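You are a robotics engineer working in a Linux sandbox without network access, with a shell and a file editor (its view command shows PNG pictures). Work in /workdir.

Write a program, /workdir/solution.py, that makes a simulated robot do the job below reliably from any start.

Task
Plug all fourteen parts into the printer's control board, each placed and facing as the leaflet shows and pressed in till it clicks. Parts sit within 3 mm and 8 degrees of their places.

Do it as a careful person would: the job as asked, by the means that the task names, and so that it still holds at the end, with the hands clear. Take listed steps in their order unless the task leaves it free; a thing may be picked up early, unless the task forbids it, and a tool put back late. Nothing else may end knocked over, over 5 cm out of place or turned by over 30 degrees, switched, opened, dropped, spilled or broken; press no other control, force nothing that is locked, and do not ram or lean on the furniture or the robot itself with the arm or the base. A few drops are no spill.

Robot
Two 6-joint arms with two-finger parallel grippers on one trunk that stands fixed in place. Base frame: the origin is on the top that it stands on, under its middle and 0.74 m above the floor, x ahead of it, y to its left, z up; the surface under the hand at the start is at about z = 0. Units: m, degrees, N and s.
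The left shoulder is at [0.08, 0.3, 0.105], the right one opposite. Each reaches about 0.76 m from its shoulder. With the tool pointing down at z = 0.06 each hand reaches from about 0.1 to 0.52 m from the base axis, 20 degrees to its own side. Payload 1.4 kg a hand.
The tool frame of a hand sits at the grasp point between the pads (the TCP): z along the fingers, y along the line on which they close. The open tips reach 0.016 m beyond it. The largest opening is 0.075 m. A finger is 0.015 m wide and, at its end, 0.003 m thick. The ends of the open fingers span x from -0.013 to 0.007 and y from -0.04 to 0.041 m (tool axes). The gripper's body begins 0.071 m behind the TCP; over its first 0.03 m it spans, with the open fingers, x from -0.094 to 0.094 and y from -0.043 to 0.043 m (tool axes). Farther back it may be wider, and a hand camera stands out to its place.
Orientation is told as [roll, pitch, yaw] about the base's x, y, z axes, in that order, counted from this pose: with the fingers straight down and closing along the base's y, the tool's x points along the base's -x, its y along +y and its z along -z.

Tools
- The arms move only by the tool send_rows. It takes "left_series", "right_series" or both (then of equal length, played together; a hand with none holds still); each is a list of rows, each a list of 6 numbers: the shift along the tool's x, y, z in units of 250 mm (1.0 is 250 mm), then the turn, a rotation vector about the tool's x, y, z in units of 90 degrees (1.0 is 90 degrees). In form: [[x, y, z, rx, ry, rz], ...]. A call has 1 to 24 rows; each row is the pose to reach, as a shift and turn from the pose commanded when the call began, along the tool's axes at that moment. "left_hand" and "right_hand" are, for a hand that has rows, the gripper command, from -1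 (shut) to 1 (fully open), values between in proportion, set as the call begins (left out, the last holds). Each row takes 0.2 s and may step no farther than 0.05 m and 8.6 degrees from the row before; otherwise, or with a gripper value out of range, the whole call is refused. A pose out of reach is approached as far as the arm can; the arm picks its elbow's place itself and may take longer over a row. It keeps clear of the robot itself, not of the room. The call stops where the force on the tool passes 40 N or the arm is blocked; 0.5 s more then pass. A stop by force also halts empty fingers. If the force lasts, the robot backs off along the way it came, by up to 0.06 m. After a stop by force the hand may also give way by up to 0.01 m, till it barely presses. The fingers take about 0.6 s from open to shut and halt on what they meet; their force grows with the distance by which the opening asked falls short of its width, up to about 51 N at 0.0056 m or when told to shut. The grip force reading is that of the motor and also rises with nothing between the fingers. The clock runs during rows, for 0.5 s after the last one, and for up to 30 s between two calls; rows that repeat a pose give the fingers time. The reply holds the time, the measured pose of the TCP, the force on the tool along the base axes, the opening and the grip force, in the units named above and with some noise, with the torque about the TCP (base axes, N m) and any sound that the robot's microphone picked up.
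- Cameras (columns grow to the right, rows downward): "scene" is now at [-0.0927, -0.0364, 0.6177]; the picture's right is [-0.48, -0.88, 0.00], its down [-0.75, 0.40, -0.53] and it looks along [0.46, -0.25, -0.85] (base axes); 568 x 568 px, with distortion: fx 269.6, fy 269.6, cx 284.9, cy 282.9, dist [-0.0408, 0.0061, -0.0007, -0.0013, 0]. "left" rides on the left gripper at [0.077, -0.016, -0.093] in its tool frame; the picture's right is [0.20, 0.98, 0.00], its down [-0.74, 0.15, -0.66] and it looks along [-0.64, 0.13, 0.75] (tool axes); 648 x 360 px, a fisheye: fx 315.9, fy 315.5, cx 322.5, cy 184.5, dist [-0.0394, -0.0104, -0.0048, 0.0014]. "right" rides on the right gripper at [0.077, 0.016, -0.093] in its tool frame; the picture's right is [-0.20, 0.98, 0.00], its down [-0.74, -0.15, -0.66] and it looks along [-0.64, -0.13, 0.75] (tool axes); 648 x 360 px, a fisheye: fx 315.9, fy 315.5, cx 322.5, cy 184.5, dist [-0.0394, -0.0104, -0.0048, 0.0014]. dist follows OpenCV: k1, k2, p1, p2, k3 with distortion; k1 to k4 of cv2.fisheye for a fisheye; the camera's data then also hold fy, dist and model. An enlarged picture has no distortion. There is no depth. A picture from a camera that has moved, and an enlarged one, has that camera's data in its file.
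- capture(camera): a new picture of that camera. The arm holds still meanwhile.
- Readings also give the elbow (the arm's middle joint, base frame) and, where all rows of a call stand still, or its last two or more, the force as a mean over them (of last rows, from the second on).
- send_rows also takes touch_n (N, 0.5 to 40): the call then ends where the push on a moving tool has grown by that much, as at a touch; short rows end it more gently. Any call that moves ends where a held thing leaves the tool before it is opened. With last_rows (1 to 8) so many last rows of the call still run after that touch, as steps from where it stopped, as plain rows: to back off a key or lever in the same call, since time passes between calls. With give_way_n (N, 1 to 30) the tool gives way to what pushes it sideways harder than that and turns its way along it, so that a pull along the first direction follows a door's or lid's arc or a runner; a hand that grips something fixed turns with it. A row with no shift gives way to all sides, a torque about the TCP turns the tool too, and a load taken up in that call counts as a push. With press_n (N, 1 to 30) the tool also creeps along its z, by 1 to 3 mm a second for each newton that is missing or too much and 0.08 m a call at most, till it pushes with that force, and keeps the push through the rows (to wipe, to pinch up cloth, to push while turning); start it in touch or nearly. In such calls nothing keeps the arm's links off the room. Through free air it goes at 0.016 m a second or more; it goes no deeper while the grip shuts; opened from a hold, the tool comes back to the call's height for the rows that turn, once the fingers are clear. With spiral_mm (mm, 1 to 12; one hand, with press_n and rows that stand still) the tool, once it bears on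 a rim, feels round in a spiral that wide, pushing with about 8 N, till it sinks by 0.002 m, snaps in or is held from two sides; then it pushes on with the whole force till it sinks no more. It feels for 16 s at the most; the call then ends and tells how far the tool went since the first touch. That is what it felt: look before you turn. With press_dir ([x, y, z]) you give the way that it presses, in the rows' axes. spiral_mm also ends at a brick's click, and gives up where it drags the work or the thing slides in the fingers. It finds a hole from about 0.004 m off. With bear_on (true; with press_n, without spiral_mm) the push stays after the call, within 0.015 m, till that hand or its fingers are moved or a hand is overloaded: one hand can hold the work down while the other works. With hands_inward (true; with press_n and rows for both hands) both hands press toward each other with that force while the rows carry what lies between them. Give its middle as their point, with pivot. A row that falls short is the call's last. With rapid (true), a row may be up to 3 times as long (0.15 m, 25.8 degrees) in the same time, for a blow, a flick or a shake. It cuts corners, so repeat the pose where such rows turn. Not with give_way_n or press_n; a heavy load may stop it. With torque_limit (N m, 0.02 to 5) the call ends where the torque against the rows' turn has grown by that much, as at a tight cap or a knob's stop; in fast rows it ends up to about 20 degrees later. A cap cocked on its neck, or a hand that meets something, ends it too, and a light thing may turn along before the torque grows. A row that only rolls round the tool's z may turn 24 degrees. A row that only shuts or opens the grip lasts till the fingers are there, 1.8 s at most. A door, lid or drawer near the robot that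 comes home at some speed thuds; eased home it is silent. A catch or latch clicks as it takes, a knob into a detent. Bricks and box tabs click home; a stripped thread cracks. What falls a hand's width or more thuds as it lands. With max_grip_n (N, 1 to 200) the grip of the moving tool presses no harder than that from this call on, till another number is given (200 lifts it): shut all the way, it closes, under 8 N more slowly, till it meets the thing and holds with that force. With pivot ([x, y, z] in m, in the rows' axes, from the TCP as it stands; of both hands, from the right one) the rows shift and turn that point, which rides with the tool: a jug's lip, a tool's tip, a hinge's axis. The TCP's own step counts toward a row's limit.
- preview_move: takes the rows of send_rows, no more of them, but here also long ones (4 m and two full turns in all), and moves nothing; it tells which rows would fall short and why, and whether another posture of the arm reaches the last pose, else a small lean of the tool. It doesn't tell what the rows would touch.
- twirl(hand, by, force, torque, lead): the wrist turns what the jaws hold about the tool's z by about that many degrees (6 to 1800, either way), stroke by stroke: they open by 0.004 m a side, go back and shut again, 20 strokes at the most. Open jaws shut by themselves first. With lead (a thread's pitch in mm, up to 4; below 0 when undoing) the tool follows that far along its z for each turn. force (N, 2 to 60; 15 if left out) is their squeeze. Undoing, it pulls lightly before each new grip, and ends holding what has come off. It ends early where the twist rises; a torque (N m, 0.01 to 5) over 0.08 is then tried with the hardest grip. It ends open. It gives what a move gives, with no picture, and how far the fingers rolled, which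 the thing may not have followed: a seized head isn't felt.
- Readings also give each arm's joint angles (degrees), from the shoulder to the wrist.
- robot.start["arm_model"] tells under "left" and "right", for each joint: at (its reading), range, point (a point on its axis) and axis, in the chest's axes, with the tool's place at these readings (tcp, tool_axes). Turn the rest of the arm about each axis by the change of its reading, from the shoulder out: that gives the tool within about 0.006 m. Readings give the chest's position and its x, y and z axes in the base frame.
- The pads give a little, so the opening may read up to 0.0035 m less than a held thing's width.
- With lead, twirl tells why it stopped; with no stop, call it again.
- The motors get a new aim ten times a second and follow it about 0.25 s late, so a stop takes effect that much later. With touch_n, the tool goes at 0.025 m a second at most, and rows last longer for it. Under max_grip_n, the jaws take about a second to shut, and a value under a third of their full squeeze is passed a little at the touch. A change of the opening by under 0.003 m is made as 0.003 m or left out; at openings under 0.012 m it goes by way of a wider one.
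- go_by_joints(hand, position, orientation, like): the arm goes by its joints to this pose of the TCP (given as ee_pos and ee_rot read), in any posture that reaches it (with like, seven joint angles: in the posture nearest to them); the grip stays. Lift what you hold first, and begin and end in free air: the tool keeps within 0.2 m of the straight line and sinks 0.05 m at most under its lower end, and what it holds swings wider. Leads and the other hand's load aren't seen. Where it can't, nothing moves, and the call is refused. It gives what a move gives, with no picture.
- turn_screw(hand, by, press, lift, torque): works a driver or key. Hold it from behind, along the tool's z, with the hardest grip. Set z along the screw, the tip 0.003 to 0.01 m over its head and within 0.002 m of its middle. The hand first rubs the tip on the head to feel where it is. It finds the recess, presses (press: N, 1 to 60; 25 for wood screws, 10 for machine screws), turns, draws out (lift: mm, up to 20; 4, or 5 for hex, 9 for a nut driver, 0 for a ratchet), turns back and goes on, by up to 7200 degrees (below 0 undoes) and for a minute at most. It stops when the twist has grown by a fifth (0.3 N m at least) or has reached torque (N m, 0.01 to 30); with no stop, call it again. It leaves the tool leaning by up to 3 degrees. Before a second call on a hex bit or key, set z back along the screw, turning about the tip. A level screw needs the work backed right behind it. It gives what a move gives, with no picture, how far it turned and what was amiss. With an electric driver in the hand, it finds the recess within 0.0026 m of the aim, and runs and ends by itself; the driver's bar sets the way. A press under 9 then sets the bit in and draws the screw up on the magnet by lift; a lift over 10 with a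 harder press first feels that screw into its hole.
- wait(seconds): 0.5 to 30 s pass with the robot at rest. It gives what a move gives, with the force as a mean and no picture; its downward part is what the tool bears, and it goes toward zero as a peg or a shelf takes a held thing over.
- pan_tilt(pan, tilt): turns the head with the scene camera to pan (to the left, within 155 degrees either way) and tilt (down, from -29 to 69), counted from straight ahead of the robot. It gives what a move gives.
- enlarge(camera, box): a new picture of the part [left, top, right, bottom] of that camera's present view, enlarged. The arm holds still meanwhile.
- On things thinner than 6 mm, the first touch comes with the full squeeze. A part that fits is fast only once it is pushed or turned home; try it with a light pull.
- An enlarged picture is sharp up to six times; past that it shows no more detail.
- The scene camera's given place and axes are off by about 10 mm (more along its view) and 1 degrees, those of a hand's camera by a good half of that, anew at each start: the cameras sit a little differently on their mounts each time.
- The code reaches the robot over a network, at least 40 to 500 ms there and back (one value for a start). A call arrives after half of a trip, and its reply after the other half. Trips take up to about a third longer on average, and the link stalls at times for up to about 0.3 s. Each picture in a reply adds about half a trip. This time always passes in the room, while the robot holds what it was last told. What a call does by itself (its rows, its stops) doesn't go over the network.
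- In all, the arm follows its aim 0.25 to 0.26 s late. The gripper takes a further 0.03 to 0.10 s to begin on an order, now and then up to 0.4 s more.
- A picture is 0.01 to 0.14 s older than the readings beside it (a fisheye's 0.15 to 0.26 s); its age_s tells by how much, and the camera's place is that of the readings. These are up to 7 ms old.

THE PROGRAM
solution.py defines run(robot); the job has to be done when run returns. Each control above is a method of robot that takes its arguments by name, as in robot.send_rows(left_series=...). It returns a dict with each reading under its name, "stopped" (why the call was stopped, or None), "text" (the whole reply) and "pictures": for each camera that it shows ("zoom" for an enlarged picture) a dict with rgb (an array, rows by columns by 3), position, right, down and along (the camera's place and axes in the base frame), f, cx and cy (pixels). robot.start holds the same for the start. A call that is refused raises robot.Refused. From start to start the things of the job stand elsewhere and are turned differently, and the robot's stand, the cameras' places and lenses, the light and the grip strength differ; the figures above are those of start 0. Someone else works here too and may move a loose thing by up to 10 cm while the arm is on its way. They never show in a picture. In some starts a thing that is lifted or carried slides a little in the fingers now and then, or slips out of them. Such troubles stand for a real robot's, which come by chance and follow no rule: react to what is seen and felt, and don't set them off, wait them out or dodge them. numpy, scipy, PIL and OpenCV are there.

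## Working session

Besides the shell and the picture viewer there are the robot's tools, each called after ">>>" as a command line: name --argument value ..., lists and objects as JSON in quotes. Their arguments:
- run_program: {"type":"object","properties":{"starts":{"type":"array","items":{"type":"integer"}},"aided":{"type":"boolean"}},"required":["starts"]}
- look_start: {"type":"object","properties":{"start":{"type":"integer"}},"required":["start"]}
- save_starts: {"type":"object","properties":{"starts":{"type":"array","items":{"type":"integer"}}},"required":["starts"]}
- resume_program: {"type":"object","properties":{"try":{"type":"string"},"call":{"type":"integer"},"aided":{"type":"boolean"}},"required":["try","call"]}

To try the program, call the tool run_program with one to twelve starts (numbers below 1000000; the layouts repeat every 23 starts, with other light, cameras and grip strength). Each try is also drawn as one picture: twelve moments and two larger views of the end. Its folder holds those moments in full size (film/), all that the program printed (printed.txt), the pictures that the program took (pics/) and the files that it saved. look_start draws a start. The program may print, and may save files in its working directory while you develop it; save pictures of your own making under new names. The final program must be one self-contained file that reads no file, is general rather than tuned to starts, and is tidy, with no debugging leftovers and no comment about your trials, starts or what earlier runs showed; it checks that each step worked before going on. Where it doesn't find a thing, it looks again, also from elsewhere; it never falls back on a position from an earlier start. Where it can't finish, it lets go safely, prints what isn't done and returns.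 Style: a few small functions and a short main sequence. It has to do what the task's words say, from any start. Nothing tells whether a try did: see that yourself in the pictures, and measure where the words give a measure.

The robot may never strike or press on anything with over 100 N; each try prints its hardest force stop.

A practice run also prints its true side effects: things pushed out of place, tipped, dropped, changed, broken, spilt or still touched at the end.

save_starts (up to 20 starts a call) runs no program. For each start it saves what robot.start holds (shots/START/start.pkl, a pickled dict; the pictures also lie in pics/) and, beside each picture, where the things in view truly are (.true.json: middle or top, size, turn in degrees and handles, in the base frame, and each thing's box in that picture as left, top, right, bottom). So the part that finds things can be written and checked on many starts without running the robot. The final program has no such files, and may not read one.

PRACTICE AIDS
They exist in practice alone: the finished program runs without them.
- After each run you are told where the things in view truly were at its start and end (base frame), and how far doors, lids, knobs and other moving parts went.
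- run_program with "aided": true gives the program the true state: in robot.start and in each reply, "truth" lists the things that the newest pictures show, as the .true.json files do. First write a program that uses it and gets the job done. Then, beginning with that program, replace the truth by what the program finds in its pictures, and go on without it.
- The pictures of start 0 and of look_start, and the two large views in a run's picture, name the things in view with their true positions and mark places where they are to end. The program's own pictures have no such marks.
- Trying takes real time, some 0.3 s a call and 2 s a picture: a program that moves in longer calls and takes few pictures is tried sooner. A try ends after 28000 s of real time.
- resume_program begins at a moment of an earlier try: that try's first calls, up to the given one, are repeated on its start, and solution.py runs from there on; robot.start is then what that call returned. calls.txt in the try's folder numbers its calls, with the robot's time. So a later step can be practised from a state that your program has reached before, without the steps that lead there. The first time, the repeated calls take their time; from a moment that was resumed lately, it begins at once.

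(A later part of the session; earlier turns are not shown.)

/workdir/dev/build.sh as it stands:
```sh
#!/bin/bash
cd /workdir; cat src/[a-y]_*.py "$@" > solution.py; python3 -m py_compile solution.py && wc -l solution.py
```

```bash
cd /workdir; cat src/a_*.py src/b_*.py
```

```text
"""Plug the fourteen parts into the printer's control board.

Lengths are in mm. The world frame lies on the table under the middle of the board's case,
with x away from the robot. A part's frame lies under its middle, with its front toward -y.
"""
import re
from collections import Counter, namedtuple
from contextlib import suppress
from functools import cache
from itertools import product

import cv2
import numpy as np
from scipy.optimize import least_squares
from scipy.spatial import ConvexHull


# ---------------------------------------------------------------- geometry

SIGNS = np.array(list(product((-1, 1), repeat=3)))
CORNERS = list(product((-1, 1), repeat=2))
UP = np.array([0, 0, 1.0])
DOWN = np.diag([-1.0, 1.0, -1.0])
DEGREE = np.radians(1)
UNITS = np.repeat([1, DEGREE], 3)
norm = np.linalg.norm


def unit(v):
    return v / (norm(v, axis=-1, keepdims=True) + 1e-12)


def pose(R=np.eye(3), p=(0, 0, 0)):
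    T = np.eye(4)
    T[:3, :3], T[:3, 3] = R, p
    return T


def shift(p):
    return pose(p=p)


def inv(T):
    return pose(T[:3, :3].T, -T[:3, :3].T @ T[:3, 3])


def place(T, points):
    return points @ T[:3, :3].T + T[:3, 3]


def turn(vector):
    return cv2.Rodrigues(np.array(vector, float))[0]


def spin(axis, degrees):
    return turn(np.eye(3)[axis] * np.radians(degrees))


def turn_of(T):
    return cv2.Rodrigues(np.array(T[:3, :3]))[0].ravel()


def angle(A, B):
    return np.degrees(np.arccos(np.clip(((A[..., :3, :3] * B[:3, :3]).sum((-2, -1)) - 1) / 2, -1, 1)))


def nudge(x, about=np.zeros(3)):
    """The pose that turns by x[3:] about a point and shifts by x[:3]."""
    R = turn(x[3:])
    return pose(R, about - R @ about + x[:3])


def offset(T, about=np.zeros(3)):
    """The inverse of nudge."""
    return np.r_[place(T, about) - about, turn_of(T)]


def level(T):
    """The pose with only its shift on the table and its turn about the vertical."""
    return pose(turn(turn_of(T) * UP), T[:3, 3] * (1 - UP))


def facing(z):
    x = unit(np.cross([0, 1, 0] if abs(unit(z)[1]) < 0.95 else [1, 0, 0], z))
    return np.stack([x, np.cross(unit(z), x), unit(z)], 1)


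def grid(*axes):
    return np.stack(np.meshgrid(*axes, indexing="ij"), -1).reshape(-1, len(axes)).astype(float)


# ---------------------------------------------------------------- colours

# The streak that each colour makes in (log red/green, log blue/green), and its width.
HUES = dict(
    mat=((-0.26, 0.21), (-0.33, 0.28), 0.035), grey=((0, 0.01), (-0.01, -0.05), 0.05),
    pcb=((-0.22, -0.11), (-0.55, -0.3), 0.045), green=((-0.45, -0.35), (-0.95, -0.72), 0.05),
    blue=((-0.3, 0.48), (-0.7, 0.95), 0.12), purple=((0.2, 0.5), (0.6, 1.1), 0.13),
    yellow=((0.08, -0.38), (0.3, -1.9), 0.08), orange=((0.45, -0.15), (0.8, -1.15), 0.1),
    red=((0.75, 0.02), (1.5, 0.2), 0.11), pink=((0.6, 0.24), (1.05, 0.42), 0.07),
    teal=((-0.5, 0.05), (-1.6, 0.03), 0.07))
COLOURS = list(HUES) + ["black", "white", "steel", "gold", "air"]
CODE = {name: k for k, name in enumerate(COLOURS)}


def chroma(rgb):
    logs = np.log(rgb + 6)
    return np.stack([logs[..., 0] - logs[..., 1], logs[..., 2] - logs[..., 1]], -1)


@cache
def colour_table():
    cells = grid(np.arange(-2, 2, 0.025), np.arange(-2, 2, 0.025), np.arange(1, 17) ** 2)
    ab, top = cells[:, :2] + 0.0125, cells[:, 2]
    odds = []
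    for first, last, width in HUES.values():
        along = np.subtract(last, first)
        near = first + np.clip((ab - first) @ along / (along @ along), 0, 1)[:, None] * along
        var = width ** 2 + (2 / (top + 6)) ** 2
        odds.append((1 + ((ab - near) ** 2).sum(1) / var / 5) ** -3.5 / var ** 0.5 / (var ** 0.5 + norm(along) / 4))
    p = dict(zip(HUES, odds / np.sum(odds, 0)))
    grey, dark = p["grey"], np.clip((40 - top) / 20, 0, 1)
    p.update(black=np.maximum(dark, grey * np.clip((160 - top) / 60, 0, 1)), grey=np.maximum(grey, dark),
             white=grey * np.clip((top - 25) / 40, 0, 1), steel=np.maximum(grey, 0.25),
             gold=np.maximum(p["yellow"], 0.4 * np.maximum(grey, dark)),
             air=np.maximum(dark, p["mat"] + p["pcb"] + grey))
    return np.stack([p[name] for name in COLOURS], -1).astype(np.float32).reshape(160, 160, 16, -1)


def likeness(rgb, light=0):
    """How well, from 0 to 1, each pixel goes with each of COLOURS. What is far darker than light counts as black."""
    ab = np.clip(chroma(rgb) * 40 + 80, 0, 159).astype(int)
    like = colour_table()[ab[..., 0], ab[..., 1], np.clip(np.sqrt(rgb.max(-1)) - 0.5, 0, 15).astype(int)]
    if light:
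        dark = np.clip(4 - 6.5 * rgb.max(-1) / light, 0, 1) * (1 - like[..., CODE["pcb"]])
        like += dark[..., None] * (np.eye(len(COLOURS))[CODE["black"]] - like)
    return like


def white_balance(rgb):
    """The gains that make the room, which is mostly grey, neutral."""
    pixels = cv2.GaussianBlur(rgb.astype(np.float32), (0, 0), 1.5).reshape(-1, 3)
    ab = chroma(pixels[(pixels.max(1) > 50) & (pixels.max(1) < 245)])
    grey = np.array([0.03, -0.06])
    for reach in (0.2, 0.2, 0.12, 0.08, 0.05):
        grey = np.median(ab[norm(ab - grey, axis=1) < reach], 0)
    return np.exp([-grey[0], 0, -grey[1]]).astype(np.float32)


# ---------------------------------------------------------------- shapes

class Shape:
    """Coloured convex solids, with points along their edges."""

    def __init__(self, solids, step=1.0):
        planes, points, along = [], [], []
        for _, v in solids:
            faces = ConvexHull(v).equations
            faces = faces[np.unique(faces.round(5) + 0.0, axis=0, return_index=True)[1]]
            planes.append(faces)
            on = (abs(v @ faces[:, :3].T + faces[:, 3]) < 1e-4).astype(int)
            for i, j in zip(*np.nonzero(np.triu(on @ on.T >= 2, 1))):
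                length = norm(v[j] - v[i])
                n = round(length / (step if length < 100 else 2 * step))
                points += [v[i] + (v[j] - v[i]) * (k + 0.5) / n for k in range(n)]
                along += [(v[j] - v[i]) / length] * n
        most = np.arange(max(map(len, planes)))
        self.planes = np.array([p[most % len(p)] for p in planes], np.float32)
        self.points, self.along = np.array(points), np.array(along)
        self.colour = np.array([CODE[c] for c, _ in solids] + [CODE["air"]])
        self.corners = [v for _, v in solids]
        self.bounds = np.array([(v.min(0), v.max(0)) for v in self.corners])
        self.size = self.bounds[:, 1].max(0) - self.bounds[:, 0].min(0)
        self.centre = self.bounds[:, 0].min(0) + self.size / 2
        self.radius = norm(self.size) / 2

    def cast(self, eye, rays):
        """The colour, distance and normal of what each ray meets first."""
        middle = self.bounds.mean(1) - eye
        ball = (np.diff(self.bounds, axis=1)[:, 0] ** 2).sum(1) / 4
        r, k = np.nonzero((middle ** 2).sum(1) - (rays @ middle.T) ** 2 < ball)
        slope = np.einsum("ijk,ik->ij", self.planes[k, :, :3], rays[r].astype(np.float32)) + 1e-12
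        t = -(self.planes[..., :3] @ eye.astype(np.float32) + self.planes[..., 3])[k] / slope
        entry = np.where(slope < 0, t, -np.inf)
        near = entry.max(1)
        hit = np.nonzero((near > 0) & (near <= np.where(slope > 0, t, np.inf).min(1)))[0]
        hit = hit[np.argsort(-near[hit])]
        solid, far, normal = np.full(len(rays), -1), np.full(len(rays), np.inf), np.zeros((len(rays), 3))
        solid[r[hit]], far[r[hit]] = k[hit], near[hit]
        normal[r[hit]] = self.planes[k[hit], entry[hit].argmax(1), :3]
        return self.colour[solid], far, normal


def block(colour, x, y, z0, z1, sx, sy, bevel=0):
    half = np.array([sx, sy, z1 - z0]) / 2
    insets = bevel * (1 - np.eye(3)) if bevel else [0]
    return colour, np.vstack([SIGNS * (half - inset) for inset in insets]) + (x, y, (z0 + z1) / 2)


def rounded(colour, x, y, z0, z1, sx, sy, r, bevel=0):
    rings = {(z0, r - bevel), (z0 + bevel, r), (z1 - bevel, r), (z1, r - bevel)}
    return colour, np.array([(x + a * (sx / 2 - r + s * np.cos(t)), y + b * (sy / 2 - r + s * np.sin(t)), z)
                             for a, b in CORNERS for t in np.radians([0, 30, 60, 90]) for z, s in sorted(rings)])


def disc(colour, x, y, z0, z1, r, n=12):
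    return colour, np.array([(x + r * np.cos(t), y + r * np.sin(t), z)
                             for t in np.arange(n) * 2 * np.pi / n for z in (z0, z1)])


def wall(colour, x, y, z0, z1, axis, inner, length):
    """A socket's wall with its lead-in; inner is the signed place of its inner face."""
    profile = [(0, z0), (2.4, z0), (2.4, z1), (1.2, z1), (0, z1 - 2)]
    v = np.array([(inner + np.sign(inner) * a, b, z) for a, z in profile for b in (-length / 2, length / 2)])
    return colour, v[:, [axis, 1 - axis, 2]] + (x, y, 0)


def socket(colour, x, y, z0, z1, sx, sy, front=None):
    a, b = sx / 2 + 0.5, sy / 2 + 0.5
    return [wall(front or colour, x, y, z0, z1, 0, -a, 2 * b + 4.8), wall(colour, x, y, z0, z1, 0, a, 2 * b + 4.8),
            wall(colour, x, y, z0, z1, 1, -b, 2 * a), wall(colour, x, y, z0, z1, 1, b, 2 * a),
            block("grey", x, y, z0, z0 + 0.3, 2 * a, 2 * b)]


class Kind(Shape):
    """A kind of part: its own colour, its symmetry, how deep it plugs in, its shape and what the fingers feel."""

    def __init__(self, name, mark, folds, depth, solids, body=None):
        super().__init__(solids)
        self.body = np.array(body or self.bounds)
        self.name, self.mark, self.depth = name, CODE[mark], depth
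        self.turns = np.array([pose(spin(2, 360 * k / folds)) for k in range(folds)])
        flips = np.eye(4)[:, 1:] * 180 if folds == 1 else np.outer((0, 90, 180, 270), (1, 0, 0))
        main = self.bounds[self.colour[:-1] == self.colour[0]].reshape(-1, 3)
        self.flips = np.array([nudge(np.r_[0, 0, 0, flip * DEGREE], (main.min(0) + main.max(0)) / 2) for flip in flips])
        self.colours = np.unique(self.colour[:-1])


def fuse(colour):
    return Kind(colour + " fuse", colour, 2, 7, [
        block(colour, 0, 0, 6.4, 17, 18.6, 4.9, 0.6), block(colour, 0, 0, 16.4, 18.9, 19.2, 5.5, 0.6),
        *[block("steel", x, 0, 0, 6.4, 5.3, 0.7) for x in (-4.7, 4.7)]], [[(-9.5, -2.7, 0), (9.5, 2.7, 18.9)]])


DRIVER = Kind("stepper driver", "blue", 1, 6, [
    block("purple", 0, 0, 8.5, 10.1, 14.8, 20.3), block("yellow", 0, -8.65, 8.5, 12.5, 14.8, 3.1, 0.3),
    block("blue", 0, 1.1, 10.1, 13.1, 13.8, 13.7),
    *[block("blue", 3.1 * k, 1.1, 12.8, 24, 1.1, 13.7) for k in range(-2, 3)],
    *[block("black", x, 0, 6, 8.5, 2.2, 20.3) for x in (-6.35, 6.35)],
    *[block("gold", x, 2.54 * (k - 3.5), 0, 6, 0.7, 0.7) for x in (-6.35, 6.35) for k in range(8)]])
RELAY = Kind("heater relay", "orange", 2, 7, [
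    block("orange", 0, 0, 5.8, 30.2, 16, 23.2, 1), block("black", 0, 0, 4.8, 7, 16, 23, 0.3),
    *[block("gold", 4.9 * a, 7 * b, 0, 4.8, 0.6, 4.9) for a, b in CORNERS]])
FUSES = [fuse(colour) for colour in ("red", "blue", "yellow")]
FAN = Kind("board fan", "black", 4, 5.5, [
    rounded("black", 0, 0, 0, 10, 40, 40, 3), disc("white", 0, 0, 5, 10.2, 6.5, 16)])
TERMINAL = Kind("terminal block", "green", 1, 7, [
    block("green", 0, 0, 0, 18, 22, 14, 1),
    *[disc("steel", 5.15 * (k - 1.5), 0, 17, 18.6, 2, 8) for k in range(4)],
    *[block("black", 5.15 * (k - 1.5), -7, 9, 14.6, 3.8, 0.3) for k in range(4)]])
CARD = Kind("wireless card", "teal", 1, 7, [
    block("black", 0, 0, 0, 8, 24, 5.8, 0.4), block("teal", 0, 0, 8, 34, 24, 1.6),
    block("steel", 0, -1.7, 10.5, 24.5, 16, 2.2, 0.5)], [[(-12, -3, 0), (12, 3, 34)]])
STICK = Kind("firmware stick", "pink", 2, 10, [
    rounded("pink", 0, 0, 12, 42, 18, 9, 2.5, 1.5), block("steel", 0, 0, 0, 12, 12, 4.5)])

MAT, PCB = 8, 23.5
# The leaflet's steps in their order: the part, and its place on the board.
STEPS = [(kind, pose(spin(2, -90), (x, y, PCB + z))) for kind, x, y, z in [
    *[(DRIVER, 42, 76 - 30 * k, 0) for k in range(5)], (RELAY, 42, -81, 0),
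    *[(kind, -3, 78 - 36 * k, 0) for k, kind in enumerate(FUSES)], (FAN, -3, -56, 9.4),
    (TERMINAL, -47, 72, 0), (TERMINAL, -47, 26, 0), (CARD, -47, -22, 0), (STICK, -47, -72, 0)]]
KINDS = {kind for kind, _ in STEPS}
# The floors of the holders that keep the thin parts upright.
SLOTS = [(15, 170 + 50 * k, 9.9) for k in range(3)]
STOCK = [(kind, pose(spin(2, -90), at)) for kind, at in
         [(CARD, (10, -170, 9.9)), (STICK, (-45, -170, 9.9)), (FAN, (10, -255, 15))]]
HOLDERS = {CARD: [(10, -170, 9.9)], STICK: [*SLOTS, (-45, -170, 9.9)], **{kind: SLOTS for kind in FUSES}}


def mat_solids():
    """The mat with its foam strip and its holders."""
    solids = [rounded("mat", 40, 0, 6.5, MAT, 279.6, 659.6, 11), block("black", 75.3, 219, MAT, 13, 40, 180)]
    for x, y, top, sx, sy in [*[(x, y, 17, 5.6, 19.4) for x, y, _ in SLOTS],
                              (10, -170, 16.5, 6.2, 24.2), (-45, -170, 19.3, 4.7, 12.2)]:
        solids += socket("white", x, y, 9.6, top, sx, sy) + [block("white", x, y, MAT, 9.6, sx + 15.8, sy + 15.8)]
    return solids + [block("white", 10 + x, -255, MAT, 15, 5, 30) for x in (-12, 12)]


def case_solids():
    """The case with the empty board."""
    solids = [block("pcb", 0, 0, PCB - 1.6, PCB, 136, 200), block("grey", 0, 0, MAT, 11, 147, 211),
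              block("grey", -3, -56, PCB, PCB + 1.7, 19.3, 19.3)]
    for s in (-1, 1):
        solids += [block("grey", 74.5 * s, 0, MAT, PCB + 3, 3.2, 204),
                   block("grey", 0, 106.5 * s, MAT, PCB + 3, 140, 3.2)]
    plugs = {DRIVER: ("black", 20.3, 15), RELAY: ("black", 23, 16), TERMINAL: ("green", 14, 22),
             CARD: ("black", 5.8, 24), STICK: ("steel", 4.5, 12),
             **{kind: (COLOURS[kind.mark], 5.4, 19) for kind in FUSES}}
    for kind, seat in STEPS:
        if kind is not FAN:
            colour, sx, sy = plugs[kind]
            solids += socket(colour, *seat[:2, 3], PCB, PCB + kind.depth, sx, sy, "yellow" if kind is DRIVER else None)
    for a, b in CORNERS:
        solids += [block("white", -3 + 17.9 * a, -56 + 17.9 * b, PCB, PCB + 9.4, 9.8, 9.8),
                   wall("white", -3, -56 + 17.4 * b, PCB + 9.4, PCB + 14.9, 0, 20.5 * a, 10.9),
                   wall("white", -3 + 17.4 * a, -56, PCB + 9.4, PCB + 14.9, 1, 20.5 * b, 10.9)]
    return solids + [disc("steel", 63, 61 - 30 * k, PCB, PCB + 5.4, 3.1) for k in range(5)]


GROUND, CASE, BENCH = Shape(mat_solids(), 3), Shape(case_solids(), 3), Shape(mat_solids() + case_solids(), 3)
STAND = Shape([disc("black", 0, 0, 0, 20, 55), disc("black", 0, 0, 0, 700, 30),
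               *[block("black", 60, y, -1, 0.4, 76, 204) for y in (-300, 300)],
               *[disc("black", 62, y, 0, 150, 36) for y in (-300, 300)]], 30)
# A finger's sections: z, near x, far x, the set-back of its inner face, its thickness.
FINGER = np.array([(15.7, 5.3, -5.6, 0, 2.8), (4.1, 5.3, -15.9, 0, 5), (-11.5, 5.8, -29, 0.8, 7.7),
                   (-35.3, 6.4, -50.1, 2.3, 17.5), (-55.6, 9.3, -71.7, 3.8, 24)])


@cache
def fingers(opening):
    rings = [[[(x, side * (opening / 2 + y), z) for x in (near, far) for y in (inner, outer)]
              for z, near, far, inner, outer in FINGER] for side in (-1, 1)]
    return Shape([("black", np.vstack(ring[k:k + 2])) for ring in rings for k in range(4)], 1.5)


# ---------------------------------------------------------------- pictures

class Picture:
    """A picture, its camera's pose in the world, and the known shapes that it may show."""

    def __init__(self, data, gains):
        self.rgb = cv2.GaussianBlur(data["rgb"].astype(np.float32), (0, 0), 0.7) * gains
        self.size, self.light = np.array(self.rgb.shape[1::-1]), np.median(self.rgb[::4, ::4].max(-1))
        self.f = np.array([data["f"], data.get("fy", data["f"])])
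        self.middle = np.array([data["cx"], data["cy"]])
        self.dist, self.fisheye = data.get("dist"), data.get("model") == "fisheye"
        u, _, vt = np.linalg.svd(np.array([data["right"], data["down"], data["along"]]).T)
        self.told = pose(u @ vt, np.array(data["position"]) * 1000)
        self.camera, self.things = self.told, []

    def project(self, points):
        X = place(inv(self.camera), points)
        xy, k = X[..., :2], self.dist
        if self.fisheye:
            t = np.arctan2(norm(xy, axis=-1, keepdims=True), X[..., 2:])
            xy = unit(xy) * t * np.polyval([*k[3::-1], 1], np.minimum(t * t, 1.7))
        else:
            xy = xy / np.maximum(X[..., 2:], 1e-3)
            if k is not None:
                r2 = np.minimum((xy * xy).sum(-1, keepdims=True), 4)
                xy = xy * (1 + r2 * (k[0] + r2 * k[1]) + 2 * (xy @ [k[3], k[2]])[..., None]) + r2 * [k[3], k[2]]
        return xy * self.f + self.middle

    def holds(self, uv):
        """Which pixels lie in the picture, and in a fisheye's bright circle."""
        inside = ((uv > 2) & (uv < self.size - 3)).all(-1)
        return inside & (norm((uv - self.middle) / self.f, axis=-1) < 0.95) if self.fisheye else inside

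    def read(self, uv):
        flat = uv.reshape(-1, uv.shape[-2], 2).astype(np.float32)
        rgb = cv2.remap(self.rgb, flat, None, cv2.INTER_LINEAR, borderMode=cv2.BORDER_REPLICATE)
        return rgb.reshape(uv.shape[:-1] + (3,))

    def behind(self, points, but=None):
        """The known colour along the ray through each point, and the distance of what can hide a part."""
        eye = self.camera[:3, 3]
        rays, colour = unit(points - eye), np.full(len(points), CODE["grey"])
        depth, cover = np.full((2, len(points)), np.inf)
        for shape, T in self.things:
            if shape is not but:
                c, far, _ = shape.cast(place(inv(T), eye), rays @ T[:3, :3])
                colour, depth = np.where(far < depth, c, colour), np.minimum(far, depth)
                cover = np.where(np.isin(c, (CODE["mat"], CODE["pcb"])), cover, np.minimum(far, cover))
        return colour, cover

    def box(self, centre, radius):
        """The square of the picture that holds a ball."""
        half = np.clip(radius * self.f[0] / norm(centre - self.camera[:3, 3]), 50, self.size.min() / 2)
        middle = np.clip(self.project(centre), half, self.size - half)
        return [round(v) for v in (*middle - half, *middle + half)]


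def outline(picture, shape, T):
    """The shape's edge points that show, with the way across each edge and the colours to both sides."""
    eye = place(inv(T), picture.camera[:3, 3])
    k = np.nonzero(picture.holds(picture.project(place(T, shape.points))))[0]
    ray = shape.points[k] - eye
    across, far = unit(np.cross(shape.along[k], ray)), norm(ray, axis=1)
    (ca, da, na), (cb, db, nb) = (shape.cast(eye, unit(ray + s * across)) for s in (0.15, -0.15))
    ok = (abs(np.minimum(da, db) - far) < 0.9) & ((ca != cb) | ((na * nb).sum(1) < 0.8))
    k, across, far, ca, cb = k[ok], across[ok], far[ok], ca[ok], cb[ok]
    for s in (-0.4, 0.4):
        ok = picture.behind(place(T, shape.points[k] + s * across), None if shape in KINDS else shape)[1] > far - 0.5
        k, across, far, ca, cb = k[ok], across[ok], far[ok], ca[ok], cb[ok]
    return k, across, ca, cb


def edge_terms(picture, shape, T, edges, reach):
    """Look up to reach mm across each edge for it: the normal equations of the pose, and the share found."""
    k, across, ca, cb = edges
    pins = (ca == CODE["gold"]) | (cb == CODE["gold"])
    pixel = norm(place(T, shape.centre) - picture.camera[:3, 3]) / picture.f[0]
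    use = (ca != cb) & ~pins if reach > 0.7 or pixel > 0.4 else np.ones(len(k), bool)
    if use.sum() < 5:
        return np.zeros((6, 6)), np.zeros(6), 0
    P, across, along, ca, cb = shape.points[k[use]], across[use], shape.along[k[use]], ca[use], cb[use]
    uv = picture.project(place(T, P))
    G = np.stack([picture.project(place(T, P + e)) - uv for e in np.eye(3) / 100], -1) * 100
    t = unit((G @ along[..., None])[..., 0])
    n = t[:, ::-1] * [1, -1]
    scale = ((G @ across[..., None])[..., 0] * n).sum(1)
    n, scale = n * np.sign(scale)[:, None], abs(scale) + 1e-6
    span = np.maximum(reach * scale, 1.8)[:, None]
    step = np.maximum(span / 10, 0.7)
    at = np.arange(-13, 14) * step
    line = sum(picture.read((uv + t * step * s)[:, None] + n[:, None] * at[..., None]) for s in (-1, 0, 1)) / 3
    jump = norm(line[:, 3:-1] - line[:, 1:-3], axis=2) / (line[:, 3:-1] + line[:, 1:-3] + 40).mean(2)
    like, rows, at = likeness(line, picture.light * (shape is FAN)), np.arange(len(P)), at[:, 3:-3]
    a, b = like[rows, :, ca], like[rows, :, cb]
    a, b = np.where((ca == CODE["air"])[:, None], np.maximum(a, 1 - b), a), np.where(
        (cb == CODE["air"])[:, None], np.maximum(b, 1 - a), b)
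    fits = (np.maximum(a[:, 5:-1], a[:, 6:]) + 0.03) * (np.maximum(b[:, 1:-5], b[:, :-6]) + 0.03)
    peaks = (jump[:, 1:-1] >= jump[:, 2:]) & (jump[:, 1:-1] > jump[:, :-2]) & (abs(at) <= span + 0.1)
    score = np.sqrt(jump[:, 1:-1]) * peaks * fits * np.exp(-1.4 * (at / span) ** 2)
    j = score.argmax(1)
    g0, g1, g2 = jump[rows, j], jump[rows, j + 1], jump[rows, j + 2]
    found = np.minimum(g1 / 0.15, 1) * np.minimum(fits[rows, j] * 2, 1) * (score[rows, j] > 0)
    miss = (at[rows, j] + step[:, 0] * np.clip((g0 - g2) / np.minimum(g0 - 2 * g1 + g2, -1e-6), -1, 1) / 2) / scale
    found /= 1 + (miss / np.maximum(0.5 / scale, 0.3 * reach)) ** 2
    J = np.einsum("ij,ijk->ik", n, G) / scale[:, None]
    J = np.hstack([J, np.cross(P - shape.centre, J)])
    w = found / np.maximum(0.4 + reach / 2, 1.5 / scale) ** 2
    return J.T @ (J * w[:, None]), J.T @ (w * miss), found.mean()


def fit(pictures, shape, T, reaches, doubt=(4, 30)):
    """Fit a pose to the edges; doubt is that of T, in mm and degrees. Returns pose, information and match."""
    start, prior = T, np.diag((np.repeat(doubt, 6 // len(doubt)) * UNITS) ** -2.0)
    for reach in reaches:
        edges = [outline(p, shape, T) for p in pictures]
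        for _ in range(3):
            A, b, match = map(sum, zip(*[edge_terms(p, shape, T, e, reach) for p, e in zip(pictures, edges)]))
            pull = prior @ offset(inv(T) @ start, shape.centre)
            T = T @ nudge(1.2 * np.linalg.solve(A + 2 * prior, b + pull), shape.centre)
    return T, A, match / len(pictures)


def evidence(picture, kind, centre, n, cell):
    """On a grid that faces the camera: how much more each pixel goes with the part than with what lies behind."""
    axes = facing(centre - picture.camera[:3, 3])
    side = (np.arange(n) - (n - 1) / 2) * cell
    points = centre + grid(side, side)[:, ::-1] @ axes[:, :2].T
    uv = picture.project(points)
    like = likeness(picture.read(uv.reshape(n, n, 2)), picture.light * (kind is FAN)).reshape(n * n, -1)
    colour, cover = picture.behind(points)
    other = np.maximum(like[np.arange(n * n), colour], 0.3 * like[:, -1])
    odds = np.log(like[:, kind.colours] + 0.03) - np.log(other[:, None] + 0.06)
    return axes, points, odds * picture.holds(uv)[:, None], cover


def rate(pictures, kind, T):
    """The evidence for the part at this pose and the area that shows of it, in mm2 a picture."""
    total, cell = np.zeros(2), kind.radius / 32
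    for picture in pictures:
        _, points, odds, cover = evidence(picture, kind, place(T, kind.centre), 66, cell)
        eye = picture.camera[:3, 3]
        colour, far, _ = kind.cast(place(inv(T), eye), unit(points - eye) @ T[:3, :3])
        shows = (colour[:, None] == kind.colours) & (far < cover + 0.5)[:, None]
        total += (odds * shows).sum(), shows.sum()
    return total * cell ** 2 / len(pictures)


CELLS = 24


@cache
def templates(kind):
    """The part's colours as seen from all round."""
    k = np.arange(300) + 0.5
    spiral = zip(k * np.pi * (3 - 5 ** 0.5), np.arccos(1 - k / 150))
    views = np.array([facing(turn(a * UP) @ (np.sin(b), 0, np.cos(b))) for a, b in spiral])
    side = (np.arange(2 * CELLS) - CELLS + 0.5) * kind.radius / CELLS
    rays = unit(grid([200], side, side)[:, ::-1])
    masks = [kind.cast(kind.centre - 200 * view[:, 2], rays @ view.T)[0][:, None] == kind.colours for view in views]
    return views, np.reshape(masks, (300, CELLS, 2, CELLS, 2, -1)).mean((2, 4), np.float32).reshape(300, -1)


def guesses(picture, kind, centre, within, count):
    """The poses near a point whose templates go best with the picture."""
    views, masks = templates(kind)
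    cell = 2 * kind.radius / CELLS
    slack = int(np.ceil(within / cell))
    n = CELLS + 2 * slack
    wide = int(n * 1.42) + 2
    axes, _, odds, cover = evidence(picture, kind, centre, 2 * wide, cell / 2)
    odds *= (cover > norm(centre - picture.camera[:3, 3]) - 5)[:, None]
    odds = odds.reshape(wide, 2, wide, 2, -1).mean((1, 3), np.float32)
    cells = grid(range(n), range(n))[:, ::-1].reshape(n, n, 2) - (n - 1) / 2
    scores = []
    for roll in range(0, 360, 10):
        uv = (cells @ spin(2, roll)[:2, :2].T + (wide - 1) / 2).astype(np.float32)
        windows = np.lib.stride_tricks.sliding_window_view(cv2.remap(odds, uv, None, 1), (CELLS, CELLS), (0, 1))
        scores.append(windows.transpose(0, 1, 3, 4, 2).reshape(-1, masks.shape[1]) @ masks.T)
    scores, poses = np.array(scores), []
    for k in np.argsort(-scores.max(1).ravel())[:1500]:
        roll, view = divmod(k, len(views))
        rolled = axes @ spin(2, 10 * roll)
        R = rolled @ views[view].T
        if all(angle(R, T @ y) > 30 for T in poses for y in kind.turns):
            down, right = divmod(scores[roll, :, view].argmax(), 2 * slack + 1)
            poses.append(pose(R, centre + rolled[:, :2] @ [right - slack, down - slack] * cell - R @ kind.centre))
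            if len(poses) == count:
                break
    return poses


def best_poses(pictures, kind, poses):
    """Fit each pose; the results as (evidence, area, pose), the best first."""
    rough = [fit(pictures, kind, T, (2.5, 1.5))[0] for T in poses]
    rough.sort(key=lambda T: -rate(pictures, kind, T)[0])
    fine = [fit(pictures, kind, T, (1.2, 0.6, 0.4))[0] for T in rough[:4]]
    return sorted([(*rate(pictures, kind, T), T) for T in fine], key=lambda result: -result[0])


def rate_flips(picture, kind, T):
    """The evidence for the part at about this pose, and turned in the ways that leave its outline much the same."""
    T = fit([picture], kind, T, (1.2, 0.6, 0.4))[0]
    odds = []
    for flipped in T @ kind.flips:
        edges = outline(picture, kind, flipped)
        match = edge_terms(picture, kind, flipped, edges, 0.6)[2]
        odds.append(rate([picture], kind, flipped)[0] + 2 * (match - 0.2) * len(edges[0]))
    return np.array(odds)


def slide(picture, shape, steps, starts=(np.eye(4),)):
    """Slide and turn the mat, the case or both on the table till its colours go best with the picture."""
    low, high = shape.centre - shape.size / 2 - 25, shape.centre + shape.size / 2 + 25
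    points = grid(*[np.arange(a, b, shape.radius / 26) for a, b in zip(low[:2], high)], [MAT])
    points[(abs(points[:, :2]) < (76, 108)).all(1), 2] = PCB
    colour = shape.cast(3000 * UP, unit(points - 3000 * UP))[0]
    mat, board = np.where(colour == CODE["mat"], 1, -1) * (shape is not CASE), np.where(colour == CODE["pcb"], 2, -1)
    like = cv2.GaussianBlur(likeness(picture.rgb)[..., [CODE["mat"], CODE["pcb"]]], (0, 0), 2)

    def score(T):
        uv = picture.project(place(T, points))
        ok = picture.holds(uv)
        seen = like[uv[ok, 1].astype(int), uv[ok, 0].astype(int)]
        return seen[:, 0] @ mat[ok] + seen[:, 1] @ board[ok]

    def climb(T):
        for step in steps:
            moves = grid(*[np.arange(-3, 4)] * 2, np.arange(-2, 3)) * step
            T = max((T @ pose(spin(2, a / max(5, step / 2)), (x, y, 0)) for x, y, a in moves), key=score)
        return T

    return max(map(climb, starts), key=score)


def spot(picture, kind, points):
    """The parts of a kind that show near these points, 2 mm apart on a level: their (evidence, area, pose)."""
    uv = picture.project(points)
    like = likeness(picture.read(uv), picture.light * (kind is FAN))
    marked = (like[..., kind.mark] > np.maximum(0.5, like[..., CODE["air"]])) & picture.holds(uv)
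    if marked.any():
        marked[marked] = picture.behind(points[marked])[0] != kind.mark
    width, found = int(kind.radius * 0.6) | 1, []
    amount = cv2.GaussianBlur(marked.astype(np.float32), (0, 0), width / 3)
    while amount.max() > (0.5 if kind is FAN else 0.15) and len(found) < 9:
        centre = points[np.unravel_index(amount.argmax(), amount.shape)]
        amount[norm(points - centre, axis=-1) < kind.radius * 1.2] = 0
        found.append(best_poses([picture], kind, guesses(picture, kind, centre, 9, 2))[0])
    return found


def crossing(pictures, points):
    """The point nearest to the rays from each picture's camera through its point."""
    rays = [unit(point - picture.camera[:3, 3]) for picture, point in zip(pictures, points)]
    across = [np.eye(3) * 1.005 - np.outer(ray, ray) for ray in rays]
    return np.linalg.solve(sum(across), sum(A @ point for A, point in zip(across, points)))
```

```bash
cd /workdir; cp -r src old/src_v039; dev/build.sh dev/hooks.py; cat src/c_*.py src/d_*.py
```

```text
1880 solution.py


# ---------------------------------------------------------------- keeping clear

def finger_points():
    """Points on the fingers: x, y, z, and the side to which each goes as the fingers open."""
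    points = []
    for level in (15.7, 13, 10, 7, 4, 0, -4, -8, -12, -16, -21, -26, -31, -36, -42, -48, -55):
        _, near, far, inner, outer = (np.interp(-level, -FINGER[:, 0], column) for column in FINGER.T)
        points += [(x, side * y, level, side) for x, y, side in grid((near, -2, far), (inner, outer), (-1, 1))]
        points += [(far, side * (inner + outer) / 2, level, side) for side in (-1, 1)]
    return np.array(points)


HAND = finger_points()
TIPS = np.array([(5.3, 0, 15.7, 1), (-5.6, 0, 15.7, 1)]).T
BODY = np.vstack([grid(np.linspace(-96, 76, 10), np.linspace(-45, 45, 5), (-69,)),
                  *[grid((x,), np.linspace(-45, 45, 5), (z,))
                    for x, z in ((-94, -54), (-105, -64), (93, -78), (110, -100), (118, -130))],
                  grid((-90, -44, 0), (-42, 0, 42), (-100, -135, -170, -205))])
PAD, TIP = np.array([0, 0, 11.0]), np.array([0, 0, 15.7])
SPOT = np.array([500, 900])


class Room:
    """Height maps of the given things, the leaflets, the trays and the robot's stand."""

    def __init__(self, origin, things):
        solids = [place(T, v) for shape, T in [(STAND, shift(-origin)), *things] for v in shape.corners]
        solids += [block("grey", 200, y, 0, 62, 370, 250)[1] for y in (-620, 620)]
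        self.height = np.zeros(2 * SPOT, np.float32)
        self.height[:] = np.maximum(np.arange(2 * SPOT[0]) - SPOT[0] - 212, 0)[:, None] * 1.4
        for v in sorted(solids, key=lambda v: v[:, 2].max()):
            hull = cv2.convexHull(np.rint(v[:, 1::-1] + SPOT[::-1]).astype(np.int32))
            cv2.fillConvexPoly(self.height, hull, float(v[:, 2].max()))
        self.maps = {}

    def under(self, points, margin):
        """The greatest height within a margin of each point; with a margin below 0, the least."""
        if margin not in self.maps:
            grow = cv2.dilate if margin > 0 else cv2.erode
            self.maps[margin] = grow(self.height, np.ones((2 * abs(margin) + 1,) * 2, np.uint8))
        cell = np.clip(np.rint(points[..., :2]).astype(int) + SPOT, 0, 2 * SPOT - 1)
        return self.maps[margin][cell[..., 0], cell[..., 1]]

    def above(self, poses, points, margin):
        """How far these points stay above everything, at each of the poses."""
        world = points @ poses[..., :3, :3].swapaxes(-1, -2) + poses[..., None, :3, 3]
        return (world[..., 2] - self.under(world, margin)).min(-1)

    def clearance(self, tools, opening, margin):
        points = HAND[:, :3] + np.multiply.outer(np.multiply.outer(opening, HAND[:, 3]), (0, 0.5, 0))
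        return np.minimum(self.above(tools, points, margin), self.above(tools, BODY, 15) - 3)

    def free_spots(self, foot):
        """Level places with room round them, and how unhandy each is for an arm that stands there."""
        spots = grid(range(-185, 170, 20), range(-320, 321, 20), [0])
        spots[:, 2] = self.under(spots, 28)
        away = norm(spots - foot[:3, 3], axis=1)
        ok = (spots[:, 2] - self.under(spots, -28) < 0.5) & (away > 180) & (spots[:, 0] > foot[0, 3] + 45)
        return spots[ok], abs(away[ok] - 270) / 8

    def hides(self, eyes, target):
        """Whether anything stands between each eye and the target."""
        rays = target + (eyes - target)[:, None] * np.linspace(0.05, 1, 60)[:, None]
        return (rays[..., 2] < self.under(rays, 1)).any(1)


# ---------------------------------------------------------------- arms

# Each joint's place on the link before it, its axis, how far it is used, and its dead band.
JOINTS = [((0, 0, 0), 2), ((20, 0, 105), 1), ((0, 0, 264), 1), ((245, 0, 60), 1), ((74, 0, 0), 2), ((0, 0, 0), 0)]
LOW, HIGH = np.radians([(-140, -84, -62, -84.8, -84, -114), (140, 114, 80, 84.8, 84, 114)])
SPARE, INWARD = np.radians([3, 92])
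FRICTION = np.radians([0.35, 1.0, -0.9, 0.6, 0.6, 0.55])
STIFFNESS = np.array([80, 80, 80, 10, 10, 10]) * 1000
# Dying shakes, which leave each joint in the middle of its dead band.
SHAKE, SHORT_SHAKE = (np.outer([*np.repeat(np.linspace(1.8, 0.6, n) * (-1) ** np.arange(n), 2), 0, 0], FRICTION)
                      for n in (11, 5))
# How high the hand waits over its goal, and how far it may stray on the way down.
HOVER, STRAY = 35, 5
FLANGE = pose(spin(1, 90), (166.3, 0, -44))
# How large the errors may be of the foot, the joints' zeros, their sag and the camera's mount.
DOUBTS = np.r_[[30, 30, 8], np.repeat([1.5, 2], [3, 6]) * DEGREE, np.array([0.01, 0.5, 0.5, 1, 1, 1]) * DEGREE,
               np.repeat([4, 0.6 * DEGREE], 3)]
LOOKS = np.array([pose(spin(2, yaw) @ spin(1, lean) @ spin(0, roll) @ DOWN)
                  for yaw, lean, roll in grid(range(0, 360, 15), range(-40, 31, 10), range(-40, 41, 20))])


class Hitch(Exception):
    """A step didn't work, so look again."""


def links(q):
    T, frames = np.eye(4), []
    for (at, axis), a in zip(JOINTS, np.moveaxis(q, -1, 0)):
        M, i, j = np.zeros(np.shape(a) + (4, 4)) + shift(at), (axis + 1) % 3, (axis + 2) % 3
        M[..., i, i], M[..., j, j], M[..., j, i], M[..., i, j] = np.cos(a), np.cos(a), np.sin(a), -np.sin(a)
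        T = T @ M
        frames.append(T)
    return frames


def forward(q):
    return links(q)[-1] @ FLANGE


def backward(T):
    """The joint angles for each pose of the tool; where it is too far, the arm is stretched."""
    W = np.moveaxis(T @ inv(FLANGE), (-2, -1), (0, 1))
    q1 = np.arctan2(W[1, 3], W[0, 3])
    out, side = np.cos(q1) * W[0] + np.sin(q1) * W[1], np.cos(q1) * W[1] - np.sin(q1) * W[0]
    pitch = np.arctan2(-W[2, 0], out[0])
    x, z = out[3] - 20 - 74 * np.cos(pitch), W[2, 3] - 105 + 74 * np.sin(pitch)
    span, upper, fore = np.hypot(x, z), 264, np.hypot(245, 60)
    elbow = np.arccos(np.clip((span ** 2 - upper ** 2 - fore ** 2) / (2 * upper * fore), -1, 1))
    q2 = np.arctan2(x, z) - np.arctan2(fore * np.sin(elbow), upper + fore * np.cos(elbow))
    q3 = elbow - np.arctan2(245, 60)
    return np.stack([q1, q2, q3, pitch - q2 - q3, np.arcsin(side[0]), np.arctan2(-side[2], side[1])], -1)


def slack(q, errors):
    """How far each joint truly is from its reading: its zero, and its sag under the hand's weight."""
    frames = links(q)
    weight = (frames[-1] @ FLANGE @ [-40, 0, -100, 1])[..., :3]
    levers = [np.cross(T[..., :3, axis], weight - T[..., :3, 3])[..., 2] for T, (_, axis) in zip(frames, JOINTS)]
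    return errors[6:12] - errors[12:18] * np.stack(levers, -1) / 100


def raised(q, degrees):
    """The posture with the forearm lifted, the hand's slope kept as far as the wrist allows."""
    lift = degrees * DEGREE
    elbow = np.clip(q[2] + 50 * DEGREE, 0, lift)
    return q + [0, (elbow - lift) / 2, -elbow, np.clip(HIGH[3] - SPARE - q[3], 0, (lift + elbow) / 2), 0, 0]


def lifted(tools, height):
    """The poses moved up, along the pads."""
    moved, y = tools.copy(), tools[..., :3, 1]
    moved[..., :3, 3] += height * unit(UP - y * y[..., 2:])
    return moved


def steps(postures):
    """The postures of the rows that lead through the given ones."""
    if np.isnan(postures).any():
        raise Hitch("out of reach")
    rows = []
    for a, b in zip(postures, postures[1:]):
        fine = np.linspace(a, b, 21)
        T = forward(fine)
        size = max(max(norm(A[:3, 3] - B[:3, 3]) / 40, angle(A, B) / 7.5) for A, B in zip(T, T[1:]))
        rows += list(np.linspace(a, b, int(size * 20) + 2)[1:])
    return np.array(rows)


def clicks_in(reply):
    """How many more latches were heard to take than to let go."""
    heard = "".join(line for line in reply["text"].splitlines() if line.startswith("heard"))
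    return heard.count("snap") + heard.count("click") - heard.count("pop")


class Arm:
    """One arm, with a model of how its readings differ from where it truly is."""

    def __init__(self, robot, side, origin):
        self.robot, self.side = robot, side
        self.base = shift((60, 300 if side == "left" else -300, 0))
        self.foot, self.errors = shift(-origin) @ self.base, np.zeros(len(DOUBTS))
        self.sightings, self.tips, self.heights = [], [], []
        self.note(robot.start)
        self.aim, self.load, self.clicks = self.q, np.zeros((1, 3)), 0
        self.gains = white_balance(robot.start["pictures"][side]["rgb"])
        self.wide = Picture(robot.start["pictures"][side], 1)
        self.mount = inv(self.base @ forward(self.q)) @ self.wide.told

    def note(self, reply):
        roll, pitch, yaw = reply[self.side + "_ee_rot"]
        T = pose(spin(2, yaw) @ spin(1, pitch) @ spin(0, roll) @ DOWN, np.array(reply[self.side + "_ee_pos"]) * 1000)
        self.q, self.opening = backward(inv(self.base) @ T), reply[self.side + "_opening"] * 1000
        return reply

    def tool(self, q=None, errors=None):
        """Where the tool truly is at these readings."""
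        q, errors = self.q if q is None else q, self.errors if errors is None else errors
        return self.foot @ nudge(errors[:6]) @ forward(q + slack(q, errors))

    def lens(self, errors=None):
        """The camera's pose on the tool."""
        return nudge((self.errors if errors is None else errors)[18:]) @ self.mount

    def solve(self, T, spare=3 * SPARE):
        """The readings that put the tool at each pose, NaN where they are too far out of the joints' ranges."""
        q = backward(inv(self.foot @ nudge(self.errors[:6])) @ T)
        q = q - slack(q - slack(q, self.errors), self.errors)
        ok = ((q > LOW - spare) & (q < HIGH + spare)).all(-1) & (q[..., 0] * -np.sign(self.base[1, 3]) < INWARD + spare)
        return np.where(ok[..., None], q, np.nan)

    def leaning(self, T, point, forces):
        """How far beyond its place each joint has to aim for a point on the tool at T to push with each force."""
        q = self.solve(T)
        frames = [self.foot @ nudge(self.errors[:6]) @ link for link in links(q + slack(q, self.errors))]
        levers = [np.cross(F[:3, axis], place(T, point) - F[:3, 3]) for F, (_, axis) in zip(frames, JOINTS)]
        return forces @ np.transpose(levers) / STIFFNESS

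    def picture(self, things, *ball):
        """A picture of the hand's camera, enlarged to a ball if its centre and radius are given."""
        if not ball:
            data = self.robot.capture(camera=self.side)["pictures"][self.side]
        else:
            self.wide.camera = self.tool() @ self.lens()
            data = self.robot.enlarge(camera=self.side, box=self.wide.box(*ball))["pictures"]["zoom"]
        picture = Picture(data, self.gains)
        self.q = picture.q = backward(inv(self.base) @ picture.told @ inv(self.mount))
        picture.camera = self.tool() @ self.lens()
        picture.things = [(fingers(round(self.opening)), self.tool()), *things]
        return picture

    def sight(self, camera, information):
        """Learn from a picture in which the bench showed where the camera was."""
        spread = np.linalg.inv(information / 10 + np.eye(6) / 1e4) + np.diag(np.repeat([0.3, 0.1 * DEGREE], 3) ** 2)
        self.sightings.append((self.q, inv(camera), np.linalg.inv(np.linalg.cholesky(spread))))
        self.refit()

    def see_tips(self, picture):
        """Learn in which direction from the camera the fingertips lie."""
        T, _, match = fit([picture], *picture.things[0], (4, 3, 2, 1, 1), (3, 0.5))
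        if match > 0.3:
            self.tips.append(unit(place(inv(picture.camera) @ T, TIP)))

    def refit(self):
        """Fit the model to where the camera and the fingertips were seen, and to the heights of points by the tool."""
        postures, seen, weights = map(np.array, zip(*self.sightings))
        at, points, heights, doubts = np.split(np.reshape(self.heights, (-1, 11)), (6, 9, 10), axis=1)

        def misfit(x):
            errors = x * DOUBTS
            misses = [offset(T, BENCH.centre) for T in self.tool(postures, errors) @ self.lens(errors) @ seen]
            rows = self.tool(at, errors)[:, 2]
            gaps = ((rows[:, :3] * points).sum(1) + rows[:, 3] - heights[:, 0]) / doubts[:, 0]
            askew = [400 * (unit(place(inv(self.lens(errors)), TIP)) - tips) for tips in self.tips]
            return np.r_[np.einsum("ijk,ik->ij", weights, misses).ravel(), gaps, np.ravel(askew), x]

        self.errors = least_squares(misfit, self.errors / DOUBTS, loss="soft_l1", f_scale=2, max_nfev=20).x * DOUBTS

    def call(self, tool, postures, **options):
        """Hand postures to one of the robot's tools as rows, whose turns run on past half a circle."""
        rows = [np.zeros(6)]
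        for row in map(offset, inv(forward(self.aim)) @ forward(postures)):
            full_circle = np.r_[0, 0, 0, 2 * np.pi * unit(row[3:])]
            rows.append(min(row, row - full_circle, key=lambda row: norm((row - rows[-1])[3:])))
        try:
            return tool(**{self.side + "_series": (rows[1:] / np.repeat([250, np.pi / 2], 3)).tolist()}, **options)
        except self.robot.Refused as refusal:
            raise Hitch(refusal) from refusal

    def detour(self, goal):
        """A way to a posture on which the arm swings and rolls with the hand high up, far from the robot itself."""
        high = [np.r_[q[0], np.radians([-10, 10, 78, 0]), q[5]] for q in (self.aim, goal)]
        return steps([self.aim, raised(self.aim, 6), *high, raised(goal, 6), goal])

    def last_bar(self, way, *beyond):
        """How far along a way, with postures beyond it, the robot itself would last stand in the way; 0 for nowhere."""
        postures = np.clip([*way[np.linspace(0, len(way) - 1, 19).astype(int)], *beyond], LOW, HIGH)
        text = self.call(self.robot.preview_move, postures)["text"]
        barred = re.search(r"(\d+) \(row \d+: the arm would meet", text)
        return int(barred[1]) / 19 if barred else 0

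    def is_free(self, *postures):
        """Whether the arm, with the fingers as they are, can come to the first posture and go on through the others."""
        return self.last_bar(self.detour(postures[0]), *postures[1:]) < 0.5

    def can_visit(self, tool, *onward):
        """Whether the tool can come down to a pose, with room to stray, and go on from there."""
        astray = [shift((STRAY * a, STRAY * b, 0)) @ tool for a, b in CORNERS]
        return self.is_free(*self.solve(np.array([lifted(tool, HOVER), *astray, *onward])))

    def is_cramped(self, T):
        """Whether a part lies too near the arm's foot to be gripped or looked at."""
        return norm(T[:3, 3] - self.foot[:3, 3]) < 120

    def send(self, postures, opening=None):
        """Lead the arm through the postures."""
        rows, options = steps([self.aim, *np.clip(postures, LOW - SPARE, HIGH + SPARE)]), {}
        if opening is not None:
            options[self.side + "_hand"] = float(np.clip(opening / 37.5 - 1, -1, 1))
        for k in range(0, len(rows), 24):
            reply = self.note(self.call(self.robot.send_rows, rows[k:k + 24], **options))
            self.aim, self.clicks = rows[k:k + 24][-1], self.clicks + clicks_in(reply)
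            if reply["stopped"]:
                self.aim = self.q
                raise Hitch(reply["stopped"])

    def fingers_to(self, opening):
        self.send([self.aim], opening)

    def miss(self, T):
        return place(self.tool(), PAD) - place(T, PAD)

    def glide(self, T, pace=5):
        """Go straight to a pose, each joint aiming ahead by its dead band."""
        start = self.tool(self.aim)
        move = offset(inv(start) @ T)
        shares = np.linspace(0, 1, int(max(norm(move[:3]) / pace, norm(move[3:]) / DEGREE / 3)) + 2)[1:]
        path = self.solve(np.array([start @ nudge(move * share) for share in [*shares, 1, 1, 1]]))
        self.send([*path + np.clip(6 * (path[-1] - self.aim), -abs(FRICTION), abs(FRICTION)), path[-1]])

    def reach(self, T):
        """Go down to a pose in two stages; the second makes up for what friction left missing in the first."""
        self.glide(lifted(T, 12))
        self.aim = self.q
        self.glide(T)

    def settle(self, T, within):
        """Come to rest at a nearby pose in free air."""
        for trust in (1, 0.6, 0.5, 0.5):
            self.send(self.solve(T) + SHAKE)
            self.aim = self.aim + trust * (self.q - self.aim)
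            if norm(self.miss(T) * [1, 1, 0.4]) < within:
                break

    def dip(self, T):
        """Settle over a pose and sink through it by the shoulder alone, so that friction can't lead the hand aside."""
        q, shoulder = self.solve(T), np.eye(6)[1]
        per_mm = shoulder / (norm(place(forward(q), PAD)[:2]) - JOINTS[1][0][0])
        self.glide(self.tool(q - 5.5 * per_mm))
        self.settle(self.tool(q - 5.5 * per_mm), 0.6)
        self.send(self.aim + shoulder * FRICTION + np.outer((0, 2, 4, 6, 8, 8), per_mm))

    def way(self, room, goal):
        """The way to a posture, lifted as far as is needed to keep the hand and its load clear."""
        def cost(way):
            tools = self.tool(way)
            clear = np.minimum(room.clearance(tools, 75, 15), room.above(tools, self.load, 15))
            return len(way) + np.clip(20 - clear, 0, 50).sum()

        arches = [[raised(self.aim, lift)] * 2 + [raised(goal, lift)] * 2 for lift in (3, 6, 10, 15, 22, 30)]
        ways = [*[steps([self.aim, *arch, goal]) for arch in ([], *arches)], self.detour(goal)]
        for way in sorted(ways, key=cost):
            if self.last_bar(way) < (0.9 if way is ways[-1] else 0.1):
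                return way
        raise Hitch("the robot itself is in the way")

    def travel(self, room, goal, opening=None, shake=SHORT_SHAKE):
        """Go to a posture, and shake the joints free of friction there."""
        for _ in range(2):
            self.send([*self.way(room, goal), goal, *goal + shake], opening)
            self.aim = self.q
            if abs(self.q - goal).max() < 5 * DEGREE:
                return
        raise Hitch("the arm fell short")

    def views(self, room, target, away):
        """The postures from which the camera sees a point that far beyond the hand, and the ways to the camera."""
        tools = shift(target) @ LOOKS @ shift((0, 0, -away))
        q, eyes = self.solve(tools, 0), (tools @ self.lens())[:, :3, 3]
        ok = np.nonzero(np.isfinite(q[:, 0]))[0]
        ok = ok[(room.clearance(tools[ok], 75, 8) > 10) & ~room.hides(eyes[ok], target)]
        return q[ok], unit(eyes[ok] - target)
```

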